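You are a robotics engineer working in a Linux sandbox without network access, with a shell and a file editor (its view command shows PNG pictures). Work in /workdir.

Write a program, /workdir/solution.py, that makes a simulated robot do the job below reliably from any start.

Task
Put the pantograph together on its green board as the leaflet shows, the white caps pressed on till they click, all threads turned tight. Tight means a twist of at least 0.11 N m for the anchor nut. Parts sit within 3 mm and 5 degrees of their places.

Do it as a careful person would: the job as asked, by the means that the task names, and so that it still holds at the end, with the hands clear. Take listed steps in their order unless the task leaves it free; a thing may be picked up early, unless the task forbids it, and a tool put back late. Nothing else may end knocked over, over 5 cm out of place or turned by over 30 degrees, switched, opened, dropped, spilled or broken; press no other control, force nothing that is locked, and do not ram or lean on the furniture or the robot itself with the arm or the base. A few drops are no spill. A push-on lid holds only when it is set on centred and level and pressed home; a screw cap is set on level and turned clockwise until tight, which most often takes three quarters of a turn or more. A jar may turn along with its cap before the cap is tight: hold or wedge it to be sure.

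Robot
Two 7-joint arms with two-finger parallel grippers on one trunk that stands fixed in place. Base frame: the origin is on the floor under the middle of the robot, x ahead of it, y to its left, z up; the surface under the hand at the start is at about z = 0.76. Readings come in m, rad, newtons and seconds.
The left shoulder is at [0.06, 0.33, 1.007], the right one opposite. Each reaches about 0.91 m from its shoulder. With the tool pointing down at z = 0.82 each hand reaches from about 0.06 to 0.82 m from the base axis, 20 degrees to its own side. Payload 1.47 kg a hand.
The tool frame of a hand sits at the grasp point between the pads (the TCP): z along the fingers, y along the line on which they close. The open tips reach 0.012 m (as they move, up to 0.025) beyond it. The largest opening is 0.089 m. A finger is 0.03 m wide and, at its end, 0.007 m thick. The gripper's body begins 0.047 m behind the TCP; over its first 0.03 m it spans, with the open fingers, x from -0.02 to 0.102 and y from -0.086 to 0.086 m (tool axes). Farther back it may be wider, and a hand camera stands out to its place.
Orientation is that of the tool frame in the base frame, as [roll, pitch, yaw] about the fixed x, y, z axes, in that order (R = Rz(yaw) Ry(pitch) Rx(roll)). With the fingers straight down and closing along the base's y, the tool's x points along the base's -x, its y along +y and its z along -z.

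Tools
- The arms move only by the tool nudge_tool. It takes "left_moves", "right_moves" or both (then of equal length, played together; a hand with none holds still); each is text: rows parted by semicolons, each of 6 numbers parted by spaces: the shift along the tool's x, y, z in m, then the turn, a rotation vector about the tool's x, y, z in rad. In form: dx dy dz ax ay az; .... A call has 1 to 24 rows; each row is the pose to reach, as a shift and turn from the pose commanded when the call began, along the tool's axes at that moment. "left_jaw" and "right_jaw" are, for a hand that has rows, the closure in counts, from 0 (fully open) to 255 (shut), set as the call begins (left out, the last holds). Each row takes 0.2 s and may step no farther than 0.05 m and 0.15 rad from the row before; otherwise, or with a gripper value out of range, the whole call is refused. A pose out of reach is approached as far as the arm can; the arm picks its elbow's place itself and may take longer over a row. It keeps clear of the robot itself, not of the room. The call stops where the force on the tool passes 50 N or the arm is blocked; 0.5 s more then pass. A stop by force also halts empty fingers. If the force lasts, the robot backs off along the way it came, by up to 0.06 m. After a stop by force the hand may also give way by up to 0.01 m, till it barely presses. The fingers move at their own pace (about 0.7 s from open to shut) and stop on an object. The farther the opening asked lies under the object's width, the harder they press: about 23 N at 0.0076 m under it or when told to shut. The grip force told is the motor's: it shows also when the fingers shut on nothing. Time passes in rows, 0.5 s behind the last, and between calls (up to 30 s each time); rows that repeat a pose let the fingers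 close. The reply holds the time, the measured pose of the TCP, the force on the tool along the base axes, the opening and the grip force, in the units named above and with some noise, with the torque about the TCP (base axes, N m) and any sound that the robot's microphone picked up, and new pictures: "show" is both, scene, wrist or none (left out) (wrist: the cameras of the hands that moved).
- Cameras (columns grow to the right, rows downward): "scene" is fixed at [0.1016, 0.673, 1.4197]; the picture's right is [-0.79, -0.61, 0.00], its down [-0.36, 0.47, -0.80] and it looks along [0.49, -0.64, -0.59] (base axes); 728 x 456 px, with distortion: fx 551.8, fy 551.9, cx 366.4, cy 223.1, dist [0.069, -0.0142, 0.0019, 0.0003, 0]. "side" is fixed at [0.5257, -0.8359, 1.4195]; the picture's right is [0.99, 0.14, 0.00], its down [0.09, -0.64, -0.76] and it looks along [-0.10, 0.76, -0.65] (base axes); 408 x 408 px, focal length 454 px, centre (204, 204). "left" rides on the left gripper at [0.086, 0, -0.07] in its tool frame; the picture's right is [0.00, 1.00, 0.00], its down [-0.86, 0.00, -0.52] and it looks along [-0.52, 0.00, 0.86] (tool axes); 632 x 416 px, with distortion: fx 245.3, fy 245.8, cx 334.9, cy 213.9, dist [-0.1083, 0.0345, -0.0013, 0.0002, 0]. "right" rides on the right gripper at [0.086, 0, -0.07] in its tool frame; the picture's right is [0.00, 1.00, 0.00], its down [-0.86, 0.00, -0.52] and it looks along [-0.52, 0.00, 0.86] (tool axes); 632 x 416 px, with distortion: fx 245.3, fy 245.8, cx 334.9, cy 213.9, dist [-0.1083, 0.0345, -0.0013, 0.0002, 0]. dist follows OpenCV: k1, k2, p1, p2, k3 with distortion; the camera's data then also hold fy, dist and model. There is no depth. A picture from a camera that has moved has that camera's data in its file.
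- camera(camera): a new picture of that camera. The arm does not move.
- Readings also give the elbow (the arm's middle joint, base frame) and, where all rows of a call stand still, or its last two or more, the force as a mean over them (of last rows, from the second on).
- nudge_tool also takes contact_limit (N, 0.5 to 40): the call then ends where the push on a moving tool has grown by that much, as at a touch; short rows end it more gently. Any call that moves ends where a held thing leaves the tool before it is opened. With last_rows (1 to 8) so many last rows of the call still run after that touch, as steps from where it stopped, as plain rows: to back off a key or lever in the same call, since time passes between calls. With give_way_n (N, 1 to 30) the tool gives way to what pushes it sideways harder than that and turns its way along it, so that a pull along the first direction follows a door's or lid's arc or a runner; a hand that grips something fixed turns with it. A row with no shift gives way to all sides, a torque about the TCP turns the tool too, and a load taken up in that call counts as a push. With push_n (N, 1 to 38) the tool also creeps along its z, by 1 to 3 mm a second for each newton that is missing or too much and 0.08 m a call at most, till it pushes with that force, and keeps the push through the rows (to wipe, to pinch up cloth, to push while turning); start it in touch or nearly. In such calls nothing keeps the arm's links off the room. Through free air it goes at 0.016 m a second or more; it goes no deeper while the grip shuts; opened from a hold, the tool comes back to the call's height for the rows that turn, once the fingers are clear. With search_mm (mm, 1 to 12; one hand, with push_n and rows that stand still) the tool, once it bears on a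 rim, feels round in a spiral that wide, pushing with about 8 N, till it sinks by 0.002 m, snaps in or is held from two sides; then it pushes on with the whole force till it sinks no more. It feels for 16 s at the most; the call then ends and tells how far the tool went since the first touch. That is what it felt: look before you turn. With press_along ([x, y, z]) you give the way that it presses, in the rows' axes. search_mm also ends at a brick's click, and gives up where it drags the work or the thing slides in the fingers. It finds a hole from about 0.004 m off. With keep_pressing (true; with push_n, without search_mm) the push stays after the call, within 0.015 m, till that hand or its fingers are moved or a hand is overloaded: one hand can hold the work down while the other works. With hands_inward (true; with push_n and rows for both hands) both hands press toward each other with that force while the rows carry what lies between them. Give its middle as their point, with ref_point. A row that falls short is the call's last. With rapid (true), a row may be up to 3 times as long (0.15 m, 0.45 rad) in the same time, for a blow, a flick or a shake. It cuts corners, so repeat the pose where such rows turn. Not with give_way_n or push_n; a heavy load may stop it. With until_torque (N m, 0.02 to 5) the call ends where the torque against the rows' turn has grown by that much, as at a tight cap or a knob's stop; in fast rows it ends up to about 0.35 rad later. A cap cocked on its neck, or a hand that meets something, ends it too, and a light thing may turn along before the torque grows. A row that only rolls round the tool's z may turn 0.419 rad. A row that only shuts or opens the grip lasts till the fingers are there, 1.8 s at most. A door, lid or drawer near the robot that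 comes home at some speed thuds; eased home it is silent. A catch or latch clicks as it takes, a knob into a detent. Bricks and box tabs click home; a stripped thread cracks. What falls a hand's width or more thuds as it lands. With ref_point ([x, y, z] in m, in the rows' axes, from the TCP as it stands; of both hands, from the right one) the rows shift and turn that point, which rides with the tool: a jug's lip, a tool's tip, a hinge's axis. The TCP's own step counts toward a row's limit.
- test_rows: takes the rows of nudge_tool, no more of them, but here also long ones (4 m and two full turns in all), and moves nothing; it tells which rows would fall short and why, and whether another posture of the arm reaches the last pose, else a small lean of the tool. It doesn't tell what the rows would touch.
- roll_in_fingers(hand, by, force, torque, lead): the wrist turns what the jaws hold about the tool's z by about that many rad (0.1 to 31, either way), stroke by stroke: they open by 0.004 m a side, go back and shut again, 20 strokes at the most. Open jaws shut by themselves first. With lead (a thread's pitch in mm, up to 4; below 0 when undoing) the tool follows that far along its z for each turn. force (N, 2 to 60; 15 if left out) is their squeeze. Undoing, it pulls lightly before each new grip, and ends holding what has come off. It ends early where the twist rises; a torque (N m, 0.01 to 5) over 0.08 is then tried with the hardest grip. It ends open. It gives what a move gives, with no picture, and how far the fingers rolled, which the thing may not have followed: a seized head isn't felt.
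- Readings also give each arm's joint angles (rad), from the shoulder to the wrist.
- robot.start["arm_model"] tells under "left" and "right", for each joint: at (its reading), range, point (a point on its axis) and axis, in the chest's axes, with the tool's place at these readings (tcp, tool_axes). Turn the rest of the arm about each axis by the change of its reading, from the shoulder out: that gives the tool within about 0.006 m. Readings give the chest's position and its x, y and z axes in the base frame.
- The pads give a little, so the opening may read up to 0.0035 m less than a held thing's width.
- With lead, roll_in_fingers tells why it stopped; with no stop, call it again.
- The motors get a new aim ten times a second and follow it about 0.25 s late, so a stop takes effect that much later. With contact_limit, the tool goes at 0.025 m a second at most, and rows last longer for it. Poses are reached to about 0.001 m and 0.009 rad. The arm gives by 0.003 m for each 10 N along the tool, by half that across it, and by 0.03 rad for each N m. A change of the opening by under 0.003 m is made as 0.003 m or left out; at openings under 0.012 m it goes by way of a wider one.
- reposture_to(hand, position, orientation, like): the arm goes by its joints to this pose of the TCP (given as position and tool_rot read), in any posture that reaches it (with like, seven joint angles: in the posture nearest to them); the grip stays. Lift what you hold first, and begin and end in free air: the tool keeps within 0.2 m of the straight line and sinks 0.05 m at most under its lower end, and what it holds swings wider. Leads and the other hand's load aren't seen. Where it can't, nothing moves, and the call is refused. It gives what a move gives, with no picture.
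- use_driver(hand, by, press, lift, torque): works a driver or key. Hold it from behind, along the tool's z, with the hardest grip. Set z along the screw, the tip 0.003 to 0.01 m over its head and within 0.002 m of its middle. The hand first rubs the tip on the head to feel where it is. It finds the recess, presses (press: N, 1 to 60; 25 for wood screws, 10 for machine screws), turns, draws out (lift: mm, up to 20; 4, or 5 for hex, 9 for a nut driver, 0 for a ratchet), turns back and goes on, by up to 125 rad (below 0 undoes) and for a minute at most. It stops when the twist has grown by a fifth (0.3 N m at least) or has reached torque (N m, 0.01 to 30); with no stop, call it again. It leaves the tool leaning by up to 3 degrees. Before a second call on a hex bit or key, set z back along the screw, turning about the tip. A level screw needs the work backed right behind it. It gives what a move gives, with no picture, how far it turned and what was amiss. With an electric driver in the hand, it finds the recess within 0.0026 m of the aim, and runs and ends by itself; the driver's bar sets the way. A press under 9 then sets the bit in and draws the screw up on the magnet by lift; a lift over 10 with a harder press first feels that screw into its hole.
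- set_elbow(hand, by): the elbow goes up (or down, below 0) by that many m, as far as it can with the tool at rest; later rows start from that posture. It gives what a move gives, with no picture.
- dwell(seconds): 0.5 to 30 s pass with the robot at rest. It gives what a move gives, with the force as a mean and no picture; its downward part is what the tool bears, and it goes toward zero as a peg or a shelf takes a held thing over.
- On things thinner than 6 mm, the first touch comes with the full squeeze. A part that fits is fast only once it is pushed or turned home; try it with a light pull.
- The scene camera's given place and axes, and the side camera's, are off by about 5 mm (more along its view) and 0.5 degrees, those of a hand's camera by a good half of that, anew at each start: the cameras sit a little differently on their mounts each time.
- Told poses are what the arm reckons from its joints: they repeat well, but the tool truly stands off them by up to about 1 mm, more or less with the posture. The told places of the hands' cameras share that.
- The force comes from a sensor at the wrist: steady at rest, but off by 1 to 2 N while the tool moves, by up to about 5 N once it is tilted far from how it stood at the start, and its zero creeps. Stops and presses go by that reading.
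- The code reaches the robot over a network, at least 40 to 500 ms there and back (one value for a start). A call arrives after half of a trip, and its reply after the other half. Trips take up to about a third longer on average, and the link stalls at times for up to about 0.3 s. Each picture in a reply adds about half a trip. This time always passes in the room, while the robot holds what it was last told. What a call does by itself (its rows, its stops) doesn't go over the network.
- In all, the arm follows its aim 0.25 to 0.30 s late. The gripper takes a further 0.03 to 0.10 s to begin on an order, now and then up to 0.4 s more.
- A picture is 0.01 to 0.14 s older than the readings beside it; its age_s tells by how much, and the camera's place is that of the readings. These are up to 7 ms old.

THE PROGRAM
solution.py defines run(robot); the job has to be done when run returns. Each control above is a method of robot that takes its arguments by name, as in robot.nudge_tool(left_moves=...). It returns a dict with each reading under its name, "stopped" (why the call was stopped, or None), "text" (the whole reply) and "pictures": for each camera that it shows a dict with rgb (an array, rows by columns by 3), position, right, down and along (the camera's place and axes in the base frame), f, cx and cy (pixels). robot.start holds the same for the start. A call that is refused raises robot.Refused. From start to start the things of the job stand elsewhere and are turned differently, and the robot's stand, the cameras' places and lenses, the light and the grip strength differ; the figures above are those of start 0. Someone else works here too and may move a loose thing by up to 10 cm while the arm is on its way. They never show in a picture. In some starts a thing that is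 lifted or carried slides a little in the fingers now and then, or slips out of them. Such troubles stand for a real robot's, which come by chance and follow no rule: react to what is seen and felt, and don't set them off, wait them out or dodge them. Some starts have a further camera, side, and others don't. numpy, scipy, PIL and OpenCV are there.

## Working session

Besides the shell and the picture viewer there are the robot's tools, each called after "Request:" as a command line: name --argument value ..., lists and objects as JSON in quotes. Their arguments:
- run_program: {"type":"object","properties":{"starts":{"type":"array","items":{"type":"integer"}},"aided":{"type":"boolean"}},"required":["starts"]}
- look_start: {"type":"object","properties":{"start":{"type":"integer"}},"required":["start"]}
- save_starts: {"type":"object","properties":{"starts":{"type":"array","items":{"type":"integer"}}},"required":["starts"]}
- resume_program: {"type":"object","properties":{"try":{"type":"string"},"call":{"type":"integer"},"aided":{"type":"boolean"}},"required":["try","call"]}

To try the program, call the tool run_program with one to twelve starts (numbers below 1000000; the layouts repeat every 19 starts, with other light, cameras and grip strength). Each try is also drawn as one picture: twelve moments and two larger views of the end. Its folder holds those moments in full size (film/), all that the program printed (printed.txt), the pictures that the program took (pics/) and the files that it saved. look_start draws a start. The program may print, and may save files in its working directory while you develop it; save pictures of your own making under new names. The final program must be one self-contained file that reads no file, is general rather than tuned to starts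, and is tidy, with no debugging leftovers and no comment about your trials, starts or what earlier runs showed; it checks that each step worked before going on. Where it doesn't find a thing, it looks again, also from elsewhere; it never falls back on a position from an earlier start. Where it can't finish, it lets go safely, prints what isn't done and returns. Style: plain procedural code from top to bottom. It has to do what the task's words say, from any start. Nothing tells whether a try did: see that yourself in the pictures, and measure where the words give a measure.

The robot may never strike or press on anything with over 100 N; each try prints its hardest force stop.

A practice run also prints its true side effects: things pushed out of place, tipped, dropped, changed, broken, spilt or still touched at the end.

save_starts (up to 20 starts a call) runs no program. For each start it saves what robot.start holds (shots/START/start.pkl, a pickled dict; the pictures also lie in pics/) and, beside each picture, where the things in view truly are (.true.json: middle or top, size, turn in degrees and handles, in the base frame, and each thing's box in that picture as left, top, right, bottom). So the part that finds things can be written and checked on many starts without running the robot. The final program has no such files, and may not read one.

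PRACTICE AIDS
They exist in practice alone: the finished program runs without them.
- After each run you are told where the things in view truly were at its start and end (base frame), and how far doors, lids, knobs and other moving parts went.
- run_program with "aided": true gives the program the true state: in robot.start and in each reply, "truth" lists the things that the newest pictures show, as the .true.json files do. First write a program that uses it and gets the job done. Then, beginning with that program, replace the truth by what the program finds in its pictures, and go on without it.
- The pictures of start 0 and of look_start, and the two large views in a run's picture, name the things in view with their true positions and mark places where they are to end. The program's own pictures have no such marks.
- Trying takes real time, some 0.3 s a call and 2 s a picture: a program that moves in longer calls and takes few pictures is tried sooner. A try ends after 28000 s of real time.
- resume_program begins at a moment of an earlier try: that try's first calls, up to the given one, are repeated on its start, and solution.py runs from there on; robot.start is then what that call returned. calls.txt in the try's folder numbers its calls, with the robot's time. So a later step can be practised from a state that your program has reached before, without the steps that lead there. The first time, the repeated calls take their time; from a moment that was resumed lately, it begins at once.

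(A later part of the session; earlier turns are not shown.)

Request:
run_program --starts '[121,122,123,124,125,126,127,128,129,130]'

```text
start 121: the program ran to its end; ended at 1353 s after 348 calls; force stops 0; side effects: none; picture: runs/056_start121/film.png
truly, at the start (base frame, m): setting board middle [0.575, -0.071, 0.778], turned -92.0 degrees; pivot foot middle [0.442, -0.366, 0.782], turned 56.0 degrees; pivot foot middle [0.53, -0.439, 0.782], turned -178.0 degrees; pivot foot middle [0.489, -0.41, 0.782], turned -178.0 degrees; tracer foot middle [0.639, -0.483, 0.778], turned -79.0 degrees; long arm middle [0.575, 0.285, 0.776], turned 0.0 degrees; long arm middle [0.575, 0.235, 0.776], turned 0.0 degrees; short arm middle [0.575, 0.185, 0.776], turned 0.0 degrees; short arm middle [0.575, 0.135, 0.776], turned 0.0 degrees; lead holder middle [0.59, -0.307, 0.773], turned 27.0 degrees; ring weight middle [0.54, -0.35, 0.771], turned 107.0 degrees; pivot cap middle [0.55, -0.306, 0.772], turned -108.0 degrees; pivot cap middle [0.722, -0.346, 0.766], turned -56.0 degrees; pivot cap middle [0.689, -0.478, 0.769], turned 67.0 degrees; pivot cap middle [0.629, -0.279, 0.772], turned 32.0 degrees; anchor nut middle [0.663, -0.373, 0.772], turned 58.0 degrees
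truly, at the end (base frame, m): setting board middle [0.576, -0.071, 0.778], turned -92.0 degrees; pivot foot middle [0.581, -0.006, 0.783], turned 87.0 degrees; pivot foot middle [0.576, -0.137, 0.783], turned -154.0 degrees; pivot foot middle [0.659, -0.074, 0.783], turned 33.0 degrees; tracer foot middle [0.499, -0.069, 0.783], turned -24.0 degrees; long arm middle [0.576, -0.137, 0.788], turned -143.0 degrees; long arm middle [0.581, -0.007, 0.783], turned -41.0 degrees; short arm middle [0.537, -0.103, 0.783], turned -41.0 degrees; short arm middle [0.54, -0.038, 0.788], turned 37.0 degrees; lead holder middle [0.494, -0.199, 0.798], turned -139.0 degrees; ring weight middle [0.494, -0.199, 0.813], turned 127.0 degrees; pivot cap middle [0.581, -0.006, 0.798], turned -84.0 degrees; pivot cap middle [0.576, -0.137, 0.798], turned -52.0 degrees; pivot cap middle [0.499, -0.069, 0.798], turned 166.0 degrees; pivot cap middle [0.659, -0.074, 0.798], turned 73.0 degrees; anchor nut middle [0.504, 0.062, 0.792], turned 112.0 degrees
The pantograph is put together.

start 122: the program ran to its end; ended at 1537 s after 357 calls; force stops 0; side effects: none; picture: runs/056_start122/film.png
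truly, at the start (base frame, m): setting board middle [0.529, -0.083, 0.778], turned -89.0 degrees; pivot foot middle [0.625, -0.328, 0.782], turned -15.0 degrees; pivot foot middle [0.404, -0.366, 0.782], turned 94.0 degrees; pivot foot middle [0.672, -0.286, 0.778], turned 113.0 degrees; tracer foot middle [0.566, -0.46, 0.782], turned -136.0 degrees; long arm middle [0.519, 0.286, 0.776], turned -1.0 degrees; long arm middle [0.519, 0.236, 0.776], turned -1.0 degrees; short arm middle [0.518, 0.186, 0.776], turned -1.0 degrees; short arm middle [0.517, 0.136, 0.776], turned -1.0 degrees; lead holder middle [0.475, -0.393, 0.773], turned 151.0 degrees; ring weight middle [0.619, -0.423, 0.771], turned -34.0 degrees; pivot cap middle [0.404, -0.404, 0.772], turned -128.0 degrees; pivot cap middle [0.48, -0.427, 0.772], turned -74.0 degrees; pivot cap middle [0.411, -0.312, 0.772], turned -10.0 degrees; pivot cap middle [0.645, -0.364, 0.772], turned 95.0 degrees; anchor nut middle [0.383, -0.258, 0.766], turned -68.0 degrees
truly, at the end (base frame, m): setting board middle [0.529, -0.083, 0.778], turned -89.0 degrees; pivot foot middle [0.531, -0.018, 0.783], turned 47.0 degrees; pivot foot middle [0.612, -0.081, 0.783], turned -159.0 degrees; pivot foot middle [0.533, -0.148, 0.783], turned 44.0 degrees; tracer foot middle [0.452, -0.085, 0.783], turned -89.0 degrees; long arm middle [0.531, -0.018, 0.783], turned -38.0 degrees; long arm middle [0.534, -0.148, 0.788], turned 41.0 degrees; short arm middle [0.492, -0.116, 0.783], turned -38.0 degrees; short arm middle [0.491, -0.051, 0.788], turned 40.0 degrees; lead holder middle [0.455, -0.215, 0.798], turned 102.0 degrees; ring weight middle [0.455, -0.214, 0.813], turned -6.0 degrees; pivot cap middle [0.452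, -0.085, 0.798], turned -83.0 degrees; pivot cap middle [0.612, -0.081, 0.798], turned 49.0 degrees; pivot cap middle [0.531, -0.018, 0.798], turned 19.0 degrees; pivot cap middle [0.533, -0.148, 0.798], turned 120.0 degrees; anchor nut middle [0.449, 0.045, 0.792], turned 22.0 degrees
foot left: a foot has moved
The pantograph is put together.

start 123: the program ran to its end; ended at 1601 s after 443 calls; force stops 0; side effects: none; picture: runs/056_start123/film.png
truly, at the start (base frame, m): setting board middle [0.48, 0.067, 0.778], turned -88.0 degrees; pivot foot middle [0.33, -0.246, 0.779], turned 146.0 degrees; pivot foot middle [0.579, -0.123, 0.782], turned -177.0 degrees; pivot foot middle [0.387, -0.138, 0.782], turned 54.0 degrees; tracer foot middle [0.437, -0.137, 0.782], turned -72.0 degrees; long arm middle [0.468, 0.434, 0.776], turned 4.0 degrees; long arm middle [0.472, 0.384, 0.776], turned 4.0 degrees; short arm middle [0.475, 0.335, 0.776], turned 4.0 degrees; short arm middle [0.479, 0.285, 0.776], turned 4.0 degrees; lead holder middle [0.482, -0.271, 0.773], turned -84.0 degrees; ring weight middle [0.33, -0.19, 0.769], turned 53.0 degrees; pivot cap middle [0.505, -0.331, 0.769], turned -5.0 degrees; pivot cap middle [0.417, -0.26, 0.772], turned 25.0 degrees; pivot cap middle [0.343, -0.138, 0.772], turned -18.0 degrees; pivot cap middle [0.377, -0.292, 0.772], turned -151.0 degrees; anchor nut middle [0.438, -0.184, 0.772], turned 42.0 degrees
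truly, at the end (base frame, m): setting board middle [0.48, 0.068, 0.778], turned -88.0 degrees; pivot foot middle [0.481, 0.133, 0.783], turned 168.0 degrees; pivot foot middle [0.563, 0.071, 0.783], turned -15.0 degrees; pivot foot middle [0.485, 0.003, 0.783], turned 76.0 degrees; tracer foot middle [0.403, 0.066, 0.783], turned -59.0 degrees; long arm middle [0.485, 0.003, 0.788], turned 41.0 degrees; long arm middle [0.481, 0.133, 0.783], turned -37.0 degrees; short arm middle [0.444, 0.035, 0.783], turned -37.0 degrees; short arm middle [0.442, 0.099, 0.788], turned 41.0 degrees; lead holder middle [0.407, -0.064, 0.798], turned -138.0 degrees; ring weight middle [0.408, -0.065, 0.813], turned 53.0 degrees; pivot cap middle [0.403, 0.066, 0.798], turned -118.0 degrees; pivot cap middle [0.485, 0.003, 0.798], turned 119.0 degrees; pivot cap middle [0.563, 0.071, 0.798], turned 0.0 degrees; pivot cap middle [0.481, 0.133, 0.798], turned -115.0 degrees; anchor nut middle [0.399, 0.196, 0.792], turned 83.0 degrees
cap tracer: a part slipped out of the right hand
The left arm keeps its posture: it found no way there; nothing moved
The pantograph is put together.

start 124: the program ran to its end; ended at 1599 s after 416 calls; force stops 0; side effects: none; picture: runs/056_start124/film.png
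truly, at the start (base frame, m): setting board middle [0.466, 0.07, 0.778], turned -93.0 degrees; pivot foot middle [0.511, -0.259, 0.782], turned -128.0 degrees; pivot foot middle [0.518, -0.303, 0.782], turned 37.0 degrees; pivot foot middle [0.378, -0.246, 0.782], turned -152.0 degrees; tracer foot middle [0.574, -0.333, 0.778], turned 85.0 degrees; long arm middle [0.46, 0.439, 0.776], turned 2.0 degrees; long arm middle [0.462, 0.389, 0.776], turned 2.0 degrees; short arm middle [0.464, 0.339, 0.776], turned 2.0 degrees; short arm middle [0.466, 0.289, 0.776], turned 2.0 degrees; lead holder middle [0.431, -0.192, 0.773], turned -161.0 degrees; ring weight middle [0.443, -0.236, 0.771], turned 149.0 degrees; pivot cap middle [0.588, -0.283, 0.772], turned 176.0 degrees; pivot cap middle [0.328, -0.283, 0.769], turned -79.0 degrees; pivot cap middle [0.586, -0.201, 0.772], turned 41.0 degrees; pivot cap middle [0.444, -0.333, 0.766], turned -132.0 degrees; anchor nut middle [0.331, -0.31, 0.767], turned 104.0 degrees
truly, at the end (base frame, m): setting board middle [0.466, 0.069, 0.778], turned -92.0 degrees; pivot foot middle [0.467, 0.003, 0.783], turned -100.0 degrees; pivot foot middle [0.549, 0.065, 0.783], turned -128.0 degrees; pivot foot middle [0.472, 0.134, 0.783], turned -152.0 degrees; tracer foot middle [0.39, 0.072, 0.783], turned -126.0 degrees; long arm middle [0.467, 0.004, 0.788], turned 37.0 degrees; long arm middle [0.472, 0.133, 0.783], turned -41.0 degrees; short arm middle [0.431, 0.103, 0.788], turned 37.0 degrees; short arm middle [0.429, 0.038, 0.783], turned -42.0 degrees; lead holder middle [0.384, -0.058, 0.798], turned 177.0 degrees; ring weight middle [0.385, -0.058, 0.813], turned 178.0 degrees; pivot cap middle [0.549, 0.065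, 0.798], turned -119.0 degrees; pivot cap middle [0.39, 0.072, 0.798], turned 28.0 degrees; pivot cap middle [0.472, 0.134, 0.798], turned 68.0 degrees; pivot cap middle [0.467, 0.003, 0.798], turned -1.0 degrees; anchor nut middle [0.395, 0.202, 0.792], turned 174.0 degrees
nut: a part slipped out of the right hand
The pantograph is put together.

start 125: the program ran to its end; ended at 1692 s after 445 calls; force stops 0; side effects: none; picture: runs/056_start125/film.png
truly, at the start (base frame, m): setting board middle [0.518, -0.022, 0.778], turned -88.0 degrees; pivot foot middle [0.568, -0.401, 0.782], turned -158.0 degrees; pivot foot middle [0.478, -0.21, 0.779], turned -54.0 degrees; pivot foot middle [0.616, -0.316, 0.782], turned -105.0 degrees; tracer foot middle [0.45, -0.434, 0.778], turned -115.0 degrees; long arm middle [0.516, 0.351, 0.776], turned 0.0 degrees; long arm middle [0.516, 0.301, 0.776], turned 0.0 degrees; short arm middle [0.516, 0.251, 0.776], turned 0.0 degrees; short arm middle [0.516, 0.201, 0.776], turned 0.0 degrees; lead holder middle [0.405, -0.386, 0.773], turned -143.0 degrees; ring weight middle [0.477, -0.357, 0.771], turned -80.0 degrees; pivot cap middle [0.41, -0.252, 0.772], turned -45.0 degrees; pivot cap middle [0.64, -0.426, 0.77], turned -70.0 degrees; pivot cap middle [0.376, -0.327, 0.769], turned -87.0 degrees; pivot cap middle [0.483, -0.292, 0.772], turned 3.0 degrees; anchor nut middle [0.519, -0.415, 0.772], turned 148.0 degrees
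truly, at the end (base frame, m): setting board middle [0.517, -0.023, 0.778], turned -88.0 degrees; pivot foot middle [0.523, -0.088, 0.783], turned -115.0 degrees; pivot foot middle [0.601, -0.019, 0.783], turned 16.0 degrees; pivot foot middle [0.517, 0.043, 0.783], turned -66.0 degrees; tracer foot middle [0.44, -0.026, 0.783], turned 31.0 degrees; long arm middle [0.524, -0.088, 0.788], turned 42.0 degrees; long arm middle [0.518, 0.042, 0.783], turned -37.0 degrees; short arm middle [0.479, 0.009, 0.788], turned 42.0 degrees; short arm middle [0.482, -0.056, 0.783], turned -37.0 degrees; lead holder middle [0.447, -0.156, 0.798], turned 101.0 degrees; ring weight middle [0.447, -0.156, 0.813], turned 7.0 degrees; pivot cap middle [0.601, -0.019, 0.798], turned -28.0 degrees; pivot cap middle [0.523, -0.088, 0.798], turned 29.0 degrees; pivot cap middle [0.44, -0.026, 0.798], turned 46.0 degrees; pivot cap middle [0.517, 0.043, 0.798], turned 31.0 degrees; anchor nut middle [0.435, 0.104, 0.792], turned -159.0 degrees
ring: a part slipped out of the right hand
The pantograph is put together.

start 126: the program ran to its end; ended at 1517 s after 368 calls; force stops 0; side effects: none; picture: runs/056_start126/film.png
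truly, at the start (base frame, m): setting board middle [0.443, 0.029, 0.778], turned -90.0 degrees; pivot foot middle [0.388, -0.245, 0.782], turned 125.0 degrees; pivot foot middle [0.531, -0.258, 0.782], turned -70.0 degrees; pivot foot middle [0.414, -0.297, 0.782], turned -96.0 degrees; tracer foot middle [0.589, -0.394, 0.771], turned 6.0 degrees; long arm middle [0.454, 0.393, 0.776], turned 3.0 degrees; long arm middle [0.457, 0.343, 0.776], turned 3.0 degrees; short arm middle [0.46, 0.293, 0.776], turned 3.0 degrees; short arm middle [0.463, 0.244, 0.776], turned 3.0 degrees; lead holder middle [0.618, -0.158, 0.767], turned -76.0 degrees; ring weight middle [0.419, -0.367, 0.771], turned 31.0 degrees; pivot cap middle [0.371, -0.31, 0.772], turned 96.0 degrees; pivot cap middle [0.33, -0.336, 0.766], turned 122.0 degrees; pivot cap middle [0.573, -0.274, 0.772], turned -76.0 degrees; pivot cap middle [0.523, -0.301, 0.772], turned 161.0 degrees; anchor nut middle [0.474, -0.243, 0.772], turned 64.0 degrees
truly, at the end (base frame, m): setting board middle [0.443, 0.028, 0.778], turned -90.0 degrees; pivot foot middle [0.526, 0.028, 0.783], turned -139.0 degrees; pivot foot middle [0.446, 0.093, 0.783], turned 33.0 degrees; pivot foot middle [0.447, -0.037, 0.783], turned -26.0 degrees; tracer foot middle [0.367, 0.028, 0.783], turned -73.0 degrees; long arm middle [0.447, -0.037, 0.788], turned 40.0 degrees; long arm middle [0.447, 0.093, 0.783], turned -39.0 degrees; short arm middle [0.407, -0.005, 0.783], turned -39.0 degrees; short arm middle [0.407, 0.06, 0.788], turned 39.0 degrees; lead holder middle [0.368, -0.103, 0.798], turned -179.0 degrees; ring weight middle [0.368, -0.103, 0.813], turned 70.0 degrees; pivot cap middle [0.526, 0.028, 0.798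], turned 137.0 degrees; pivot cap middle [0.446, 0.093, 0.798], turned 166.0 degrees; pivot cap middle [0.367, 0.028, 0.798], turned -32.0 degrees; pivot cap middle [0.447, -0.037, 0.798], turned -173.0 degrees; anchor nut middle [0.366, 0.158, 0.792], turned 126.0 degrees
foot tracer: a tracer is not where it was seen
The pantograph is put together.

start 127: the program ran to its end; ended at 1857 s after 464 calls; force stops 0; side effects: none; picture: runs/056_start127/film.png
truly, at the start (base frame, m): setting board middle [0.661, 0.071, 0.778], turned -86.0 degrees; pivot foot middle [0.763, -0.175, 0.782], turned 14.0 degrees; pivot foot middle [0.55, -0.195, 0.782], turned 122.0 degrees; pivot foot middle [0.678, -0.294, 0.782], turned -15.0 degrees; tracer foot middle [0.809, -0.162, 0.782], turned -108.0 degrees; long arm middle [0.677, 0.441, 0.776], turned -3.0 degrees; long arm middle [0.674, 0.391, 0.776], turned -3.0 degrees; short arm middle [0.671, 0.341, 0.776], turned -3.0 degrees; short arm middle [0.669, 0.291, 0.776], turned -3.0 degrees; lead holder middle [0.528, -0.145, 0.767], turned -16.0 degrees; ring weight middle [0.63, -0.134, 0.771], turned -73.0 degrees; pivot cap middle [0.757, -0.262, 0.772], turned -72.0 degrees; pivot cap middle [0.641, -0.2, 0.772], turned -18.0 degrees; pivot cap middle [0.541, -0.259, 0.772], turned 163.0 degrees; pivot cap middle [0.633, -0.242, 0.772], turned 96.0 degrees; anchor nut middle [0.717, -0.202, 0.772], turned -131.0 degrees
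truly, at the end (base frame, m): setting board middle [0.661, 0.072, 0.778], turned -86.0 degrees; pivot foot middle [0.66, 0.137, 0.783], turned 41.0 degrees; pivot foot middle [0.744, 0.078, 0.783], turned 96.0 degrees; pivot foot middle [0.669, 0.008, 0.783], turned 7.0 degrees; tracer foot middle [0.585, 0.067, 0.783], turned -108.0 degrees; long arm middle [0.669, 0.008, 0.788], turned 43.0 degrees; long arm middle [0.66, 0.137, 0.783], turned -35.0 degrees; short arm middle [0.627, 0.037, 0.783], turned -35.0 degrees; short arm middle [0.623, 0.102, 0.788], turned 44.0 degrees; lead holder middle [0.594, -0.063, 0.798], turned 11.0 degrees; ring weight middle [0.594, -0.062, 0.813], turned -37.0 degrees; pivot cap middle [0.585, 0.067, 0.798], turned -29.0 degrees; pivot cap middle [0.744, 0.078, 0.798], turned 1.0 degrees; pivot cap middle [0.66, 0.137, 0.798], turned -165.0 degrees; pivot cap middle [0.669, 0.008, 0.798], turned 138.0 degrees; anchor nut middle [0.575, 0.196, 0.792], turned -82.0 degrees
foot left: a foot is not where it was seen
The pantograph is put together.

start 128: the program ran to its end; ended at 1569 s after 390 calls; force stops 0; side effects: none; picture: runs/056_start128/film.png
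truly, at the start (base frame, m): setting board middle [0.68, 0.12, 0.778], turned -90.0 degrees; pivot foot middle [0.714, -0.125, 0.782], turned 162.0 degrees; pivot foot middle [0.632, -0.199, 0.782], turned -40.0 degrees; pivot foot middle [0.723, -0.214, 0.782], turned -63.0 degrees; tracer foot middle [0.785, -0.284, 0.778], turned -90.0 degrees; long arm middle [0.675, 0.491, 0.776], turned 1.0 degrees; long arm middle [0.676, 0.441, 0.776], turned 1.0 degrees; short arm middle [0.676, 0.391, 0.776], turned 1.0 degrees; short arm middle [0.677, 0.341, 0.776], turned 1.0 degrees; lead holder middle [0.718, -0.179, 0.773], turned -106.0 degrees; ring weight middle [0.658, -0.281, 0.769], turned -97.0 degrees; pivot cap middle [0.789, -0.092, 0.772], turned 142.0 degrees; pivot cap middle [0.542, -0.21, 0.772], turned -161.0 degrees; pivot cap middle [0.669, -0.131, 0.772], turned 164.0 degrees; pivot cap middle [0.641, -0.093, 0.772], turned 159.0 degrees; anchor nut middle [0.541, -0.075, 0.772], turned 7.0 degrees
truly, at the end (base frame, m): setting board middle [0.681, 0.12, 0.778], turned -90.0 degrees; pivot foot middle [0.684, 0.185, 0.783], turned -127.0 degrees; pivot foot middle [0.764, 0.12, 0.783], turned -9.0 degrees; pivot foot middle [0.684, 0.055, 0.783], turned -112.0 degrees; tracer foot middle [0.604, 0.119, 0.783], turned -37.0 degrees; long arm middle [0.684, 0.055, 0.788], turned 39.0 degrees; long arm middle [0.684, 0.184, 0.783], turned -39.0 degrees; short arm middle [0.643, 0.152, 0.788], turned 40.0 degrees; short arm middle [0.644, 0.087, 0.783], turned -39.0 degrees; lead holder middle [0.604, -0.01, 0.798], turned 94.0 degrees; ring weight middle [0.604, -0.01, 0.813], turned -38.0 degrees; pivot cap middle [0.764, 0.12, 0.798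], turned -171.0 degrees; pivot cap middle [0.684, 0.185, 0.798], turned -159.0 degrees; pivot cap middle [0.684, 0.055, 0.798], turned 169.0 degrees; pivot cap middle [0.604, 0.119, 0.798], turned 167.0 degrees; anchor nut middle [0.604, 0.25, 0.792], turned 35.0 degrees
The pantograph is put together.

start 129: the program ran to its end; ended at 1486 s after 397 calls; force stops 0; side effects: none; picture: runs/056_start129/film.png
truly, at the start (base frame, m): setting board middle [0.514, 0.076, 0.778], turned -87.0 degrees; pivot foot middle [0.596, -0.304, 0.782], turned -70.0 degrees; pivot foot middle [0.673, -0.149, 0.778], turned 13.0 degrees; pivot foot middle [0.552, -0.252, 0.782], turned -30.0 degrees; tracer foot middle [0.402, -0.255, 0.782], turned -57.0 degrees; long arm middle [0.514, 0.449, 0.776], turned -3.0 degrees; long arm middle [0.512, 0.399, 0.776], turned -3.0 degrees; short arm middle [0.51, 0.349, 0.776], turned -3.0 degrees; short arm middle [0.507, 0.299, 0.776], turned -3.0 degrees; lead holder middle [0.5, -0.294, 0.773], turned 145.0 degrees; ring weight middle [0.401, -0.315, 0.771], turned -159.0 degrees; pivot cap middle [0.575, -0.176, 0.772], turned 26.0 degrees; pivot cap middle [0.413, -0.111, 0.769], turned -80.0 degrees; pivot cap middle [0.415, -0.2, 0.772], turned -58.0 degrees; pivot cap middle [0.659, -0.204, 0.772], turned -141.0 degrees; anchor nut middle [0.468, -0.185, 0.772], turned -147.0 degrees
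truly, at the end (base frame, m): setting board middle [0.55, 0.085, 0.778], turned -87.0 degrees; pivot foot middle [0.633, 0.09, 0.783], turned 75.0 degrees; pivot foot middle [0.549, 0.15, 0.783], turned 77.0 degrees; pivot foot middle [0.557, 0.02, 0.783], turned -3.0 degrees; tracer foot middle [0.473, 0.081, 0.783], turned -20.0 degrees; long arm middle [0.557, 0.021, 0.788], turned 42.0 degrees; long arm middle [0.55, 0.15, 0.783], turned -36.0 degrees; short arm middle [0.515, 0.051, 0.783], turned -36.0 degrees; short arm middle [0.511, 0.115, 0.788], turned 43.0 degrees; lead holder middle [0.481, -0.049, 0.798], turned 168.0 degrees; ring weight middle [0.481, -0.048, 0.813], turned -138.0 degrees; pivot cap middle [0.633, 0.09, 0.798], turned -77.0 degrees; pivot cap middle [0.549, 0.15, 0.798], turned 4.0 degrees; pivot cap middle [0.473, 0.081, 0.798], turned -49.0 degrees; pivot cap middle [0.557, 0.02, 0.798], turned -126.0 degrees; anchor nut middle [0.466, 0.21, 0.792], turned -62.0 degrees
The pantograph is put together.

start 130: the program ran to its end; ended at 1350 s after 352 calls; force stops 0; side effects: none; picture: runs/056_start130/film.png
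truly, at the start (base frame, m): setting board middle [0.61, 0.067, 0.778], turned -87.0 degrees; pivot foot middle [0.753, -0.169, 0.782], turned -80.0 degrees; pivot foot middle [0.728, -0.255, 0.782], turned -126.0 degrees; pivot foot middle [0.567, -0.333, 0.776], turned -34.0 degrees; tracer foot middle [0.504, -0.237, 0.782], turned 153.0 degrees; long arm middle [0.615, 0.451, 0.776], turned 5.0 degrees; long arm middle [0.619, 0.401, 0.776], turned 5.0 degrees; short arm middle [0.623, 0.351, 0.776], turned 5.0 degrees; short arm middle [0.627, 0.302, 0.776], turned 5.0 degrees; lead holder middle [0.543, -0.286, 0.773], turned 47.0 degrees; ring weight middle [0.671, -0.147, 0.771], turned -85.0 degrees; pivot cap middle [0.753, -0.216, 0.772], turned 81.0 degrees; pivot cap middle [0.668, -0.188, 0.772], turned 57.0 degrees; pivot cap middle [0.739, -0.331, 0.766], turned 47.0 degrees; pivot cap middle [0.579, -0.148, 0.772], turned 138.0 degrees; anchor nut middle [0.515, -0.194, 0.772], turned 101.0 degrees
truly, at the end (base frame, m): setting board middle [0.611, 0.067, 0.778], turned -87.0 degrees; pivot foot middle [0.611, 0.132, 0.783], turned -42.0 degrees; pivot foot middle [0.694, 0.071, 0.783], turned -87.0 degrees; pivot foot middle [0.618, 0.003, 0.783], turned 38.0 degrees; tracer foot middle [0.534, 0.063, 0.783], turned 162.0 degrees; long arm middle [0.618, 0.002, 0.788], turned 42.0 degrees; long arm middle [0.611, 0.132, 0.783], turned -36.0 degrees; short arm middle [0.573, 0.097, 0.788], turned 42.0 degrees; short arm middle [0.576, 0.032, 0.783], turned -36.0 degrees; lead holder middle [0.542, -0.067, 0.798], turned 172.0 degrees; ring weight middle [0.543, -0.067, 0.813], turned -66.0 degrees; pivot cap middle [0.618, 0.003, 0.798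], turned 105.0 degrees; pivot cap middle [0.694, 0.071, 0.798], turned 62.0 degrees; pivot cap middle [0.534, 0.063, 0.798], turned 81.0 degrees; pivot cap middle [0.611, 0.132, 0.798], turned 172.0 degrees; anchor nut middle [0.527, 0.193, 0.792], turned 141.0 degrees
cap top: a cap is not where it was seen
The pantograph is put together.
```

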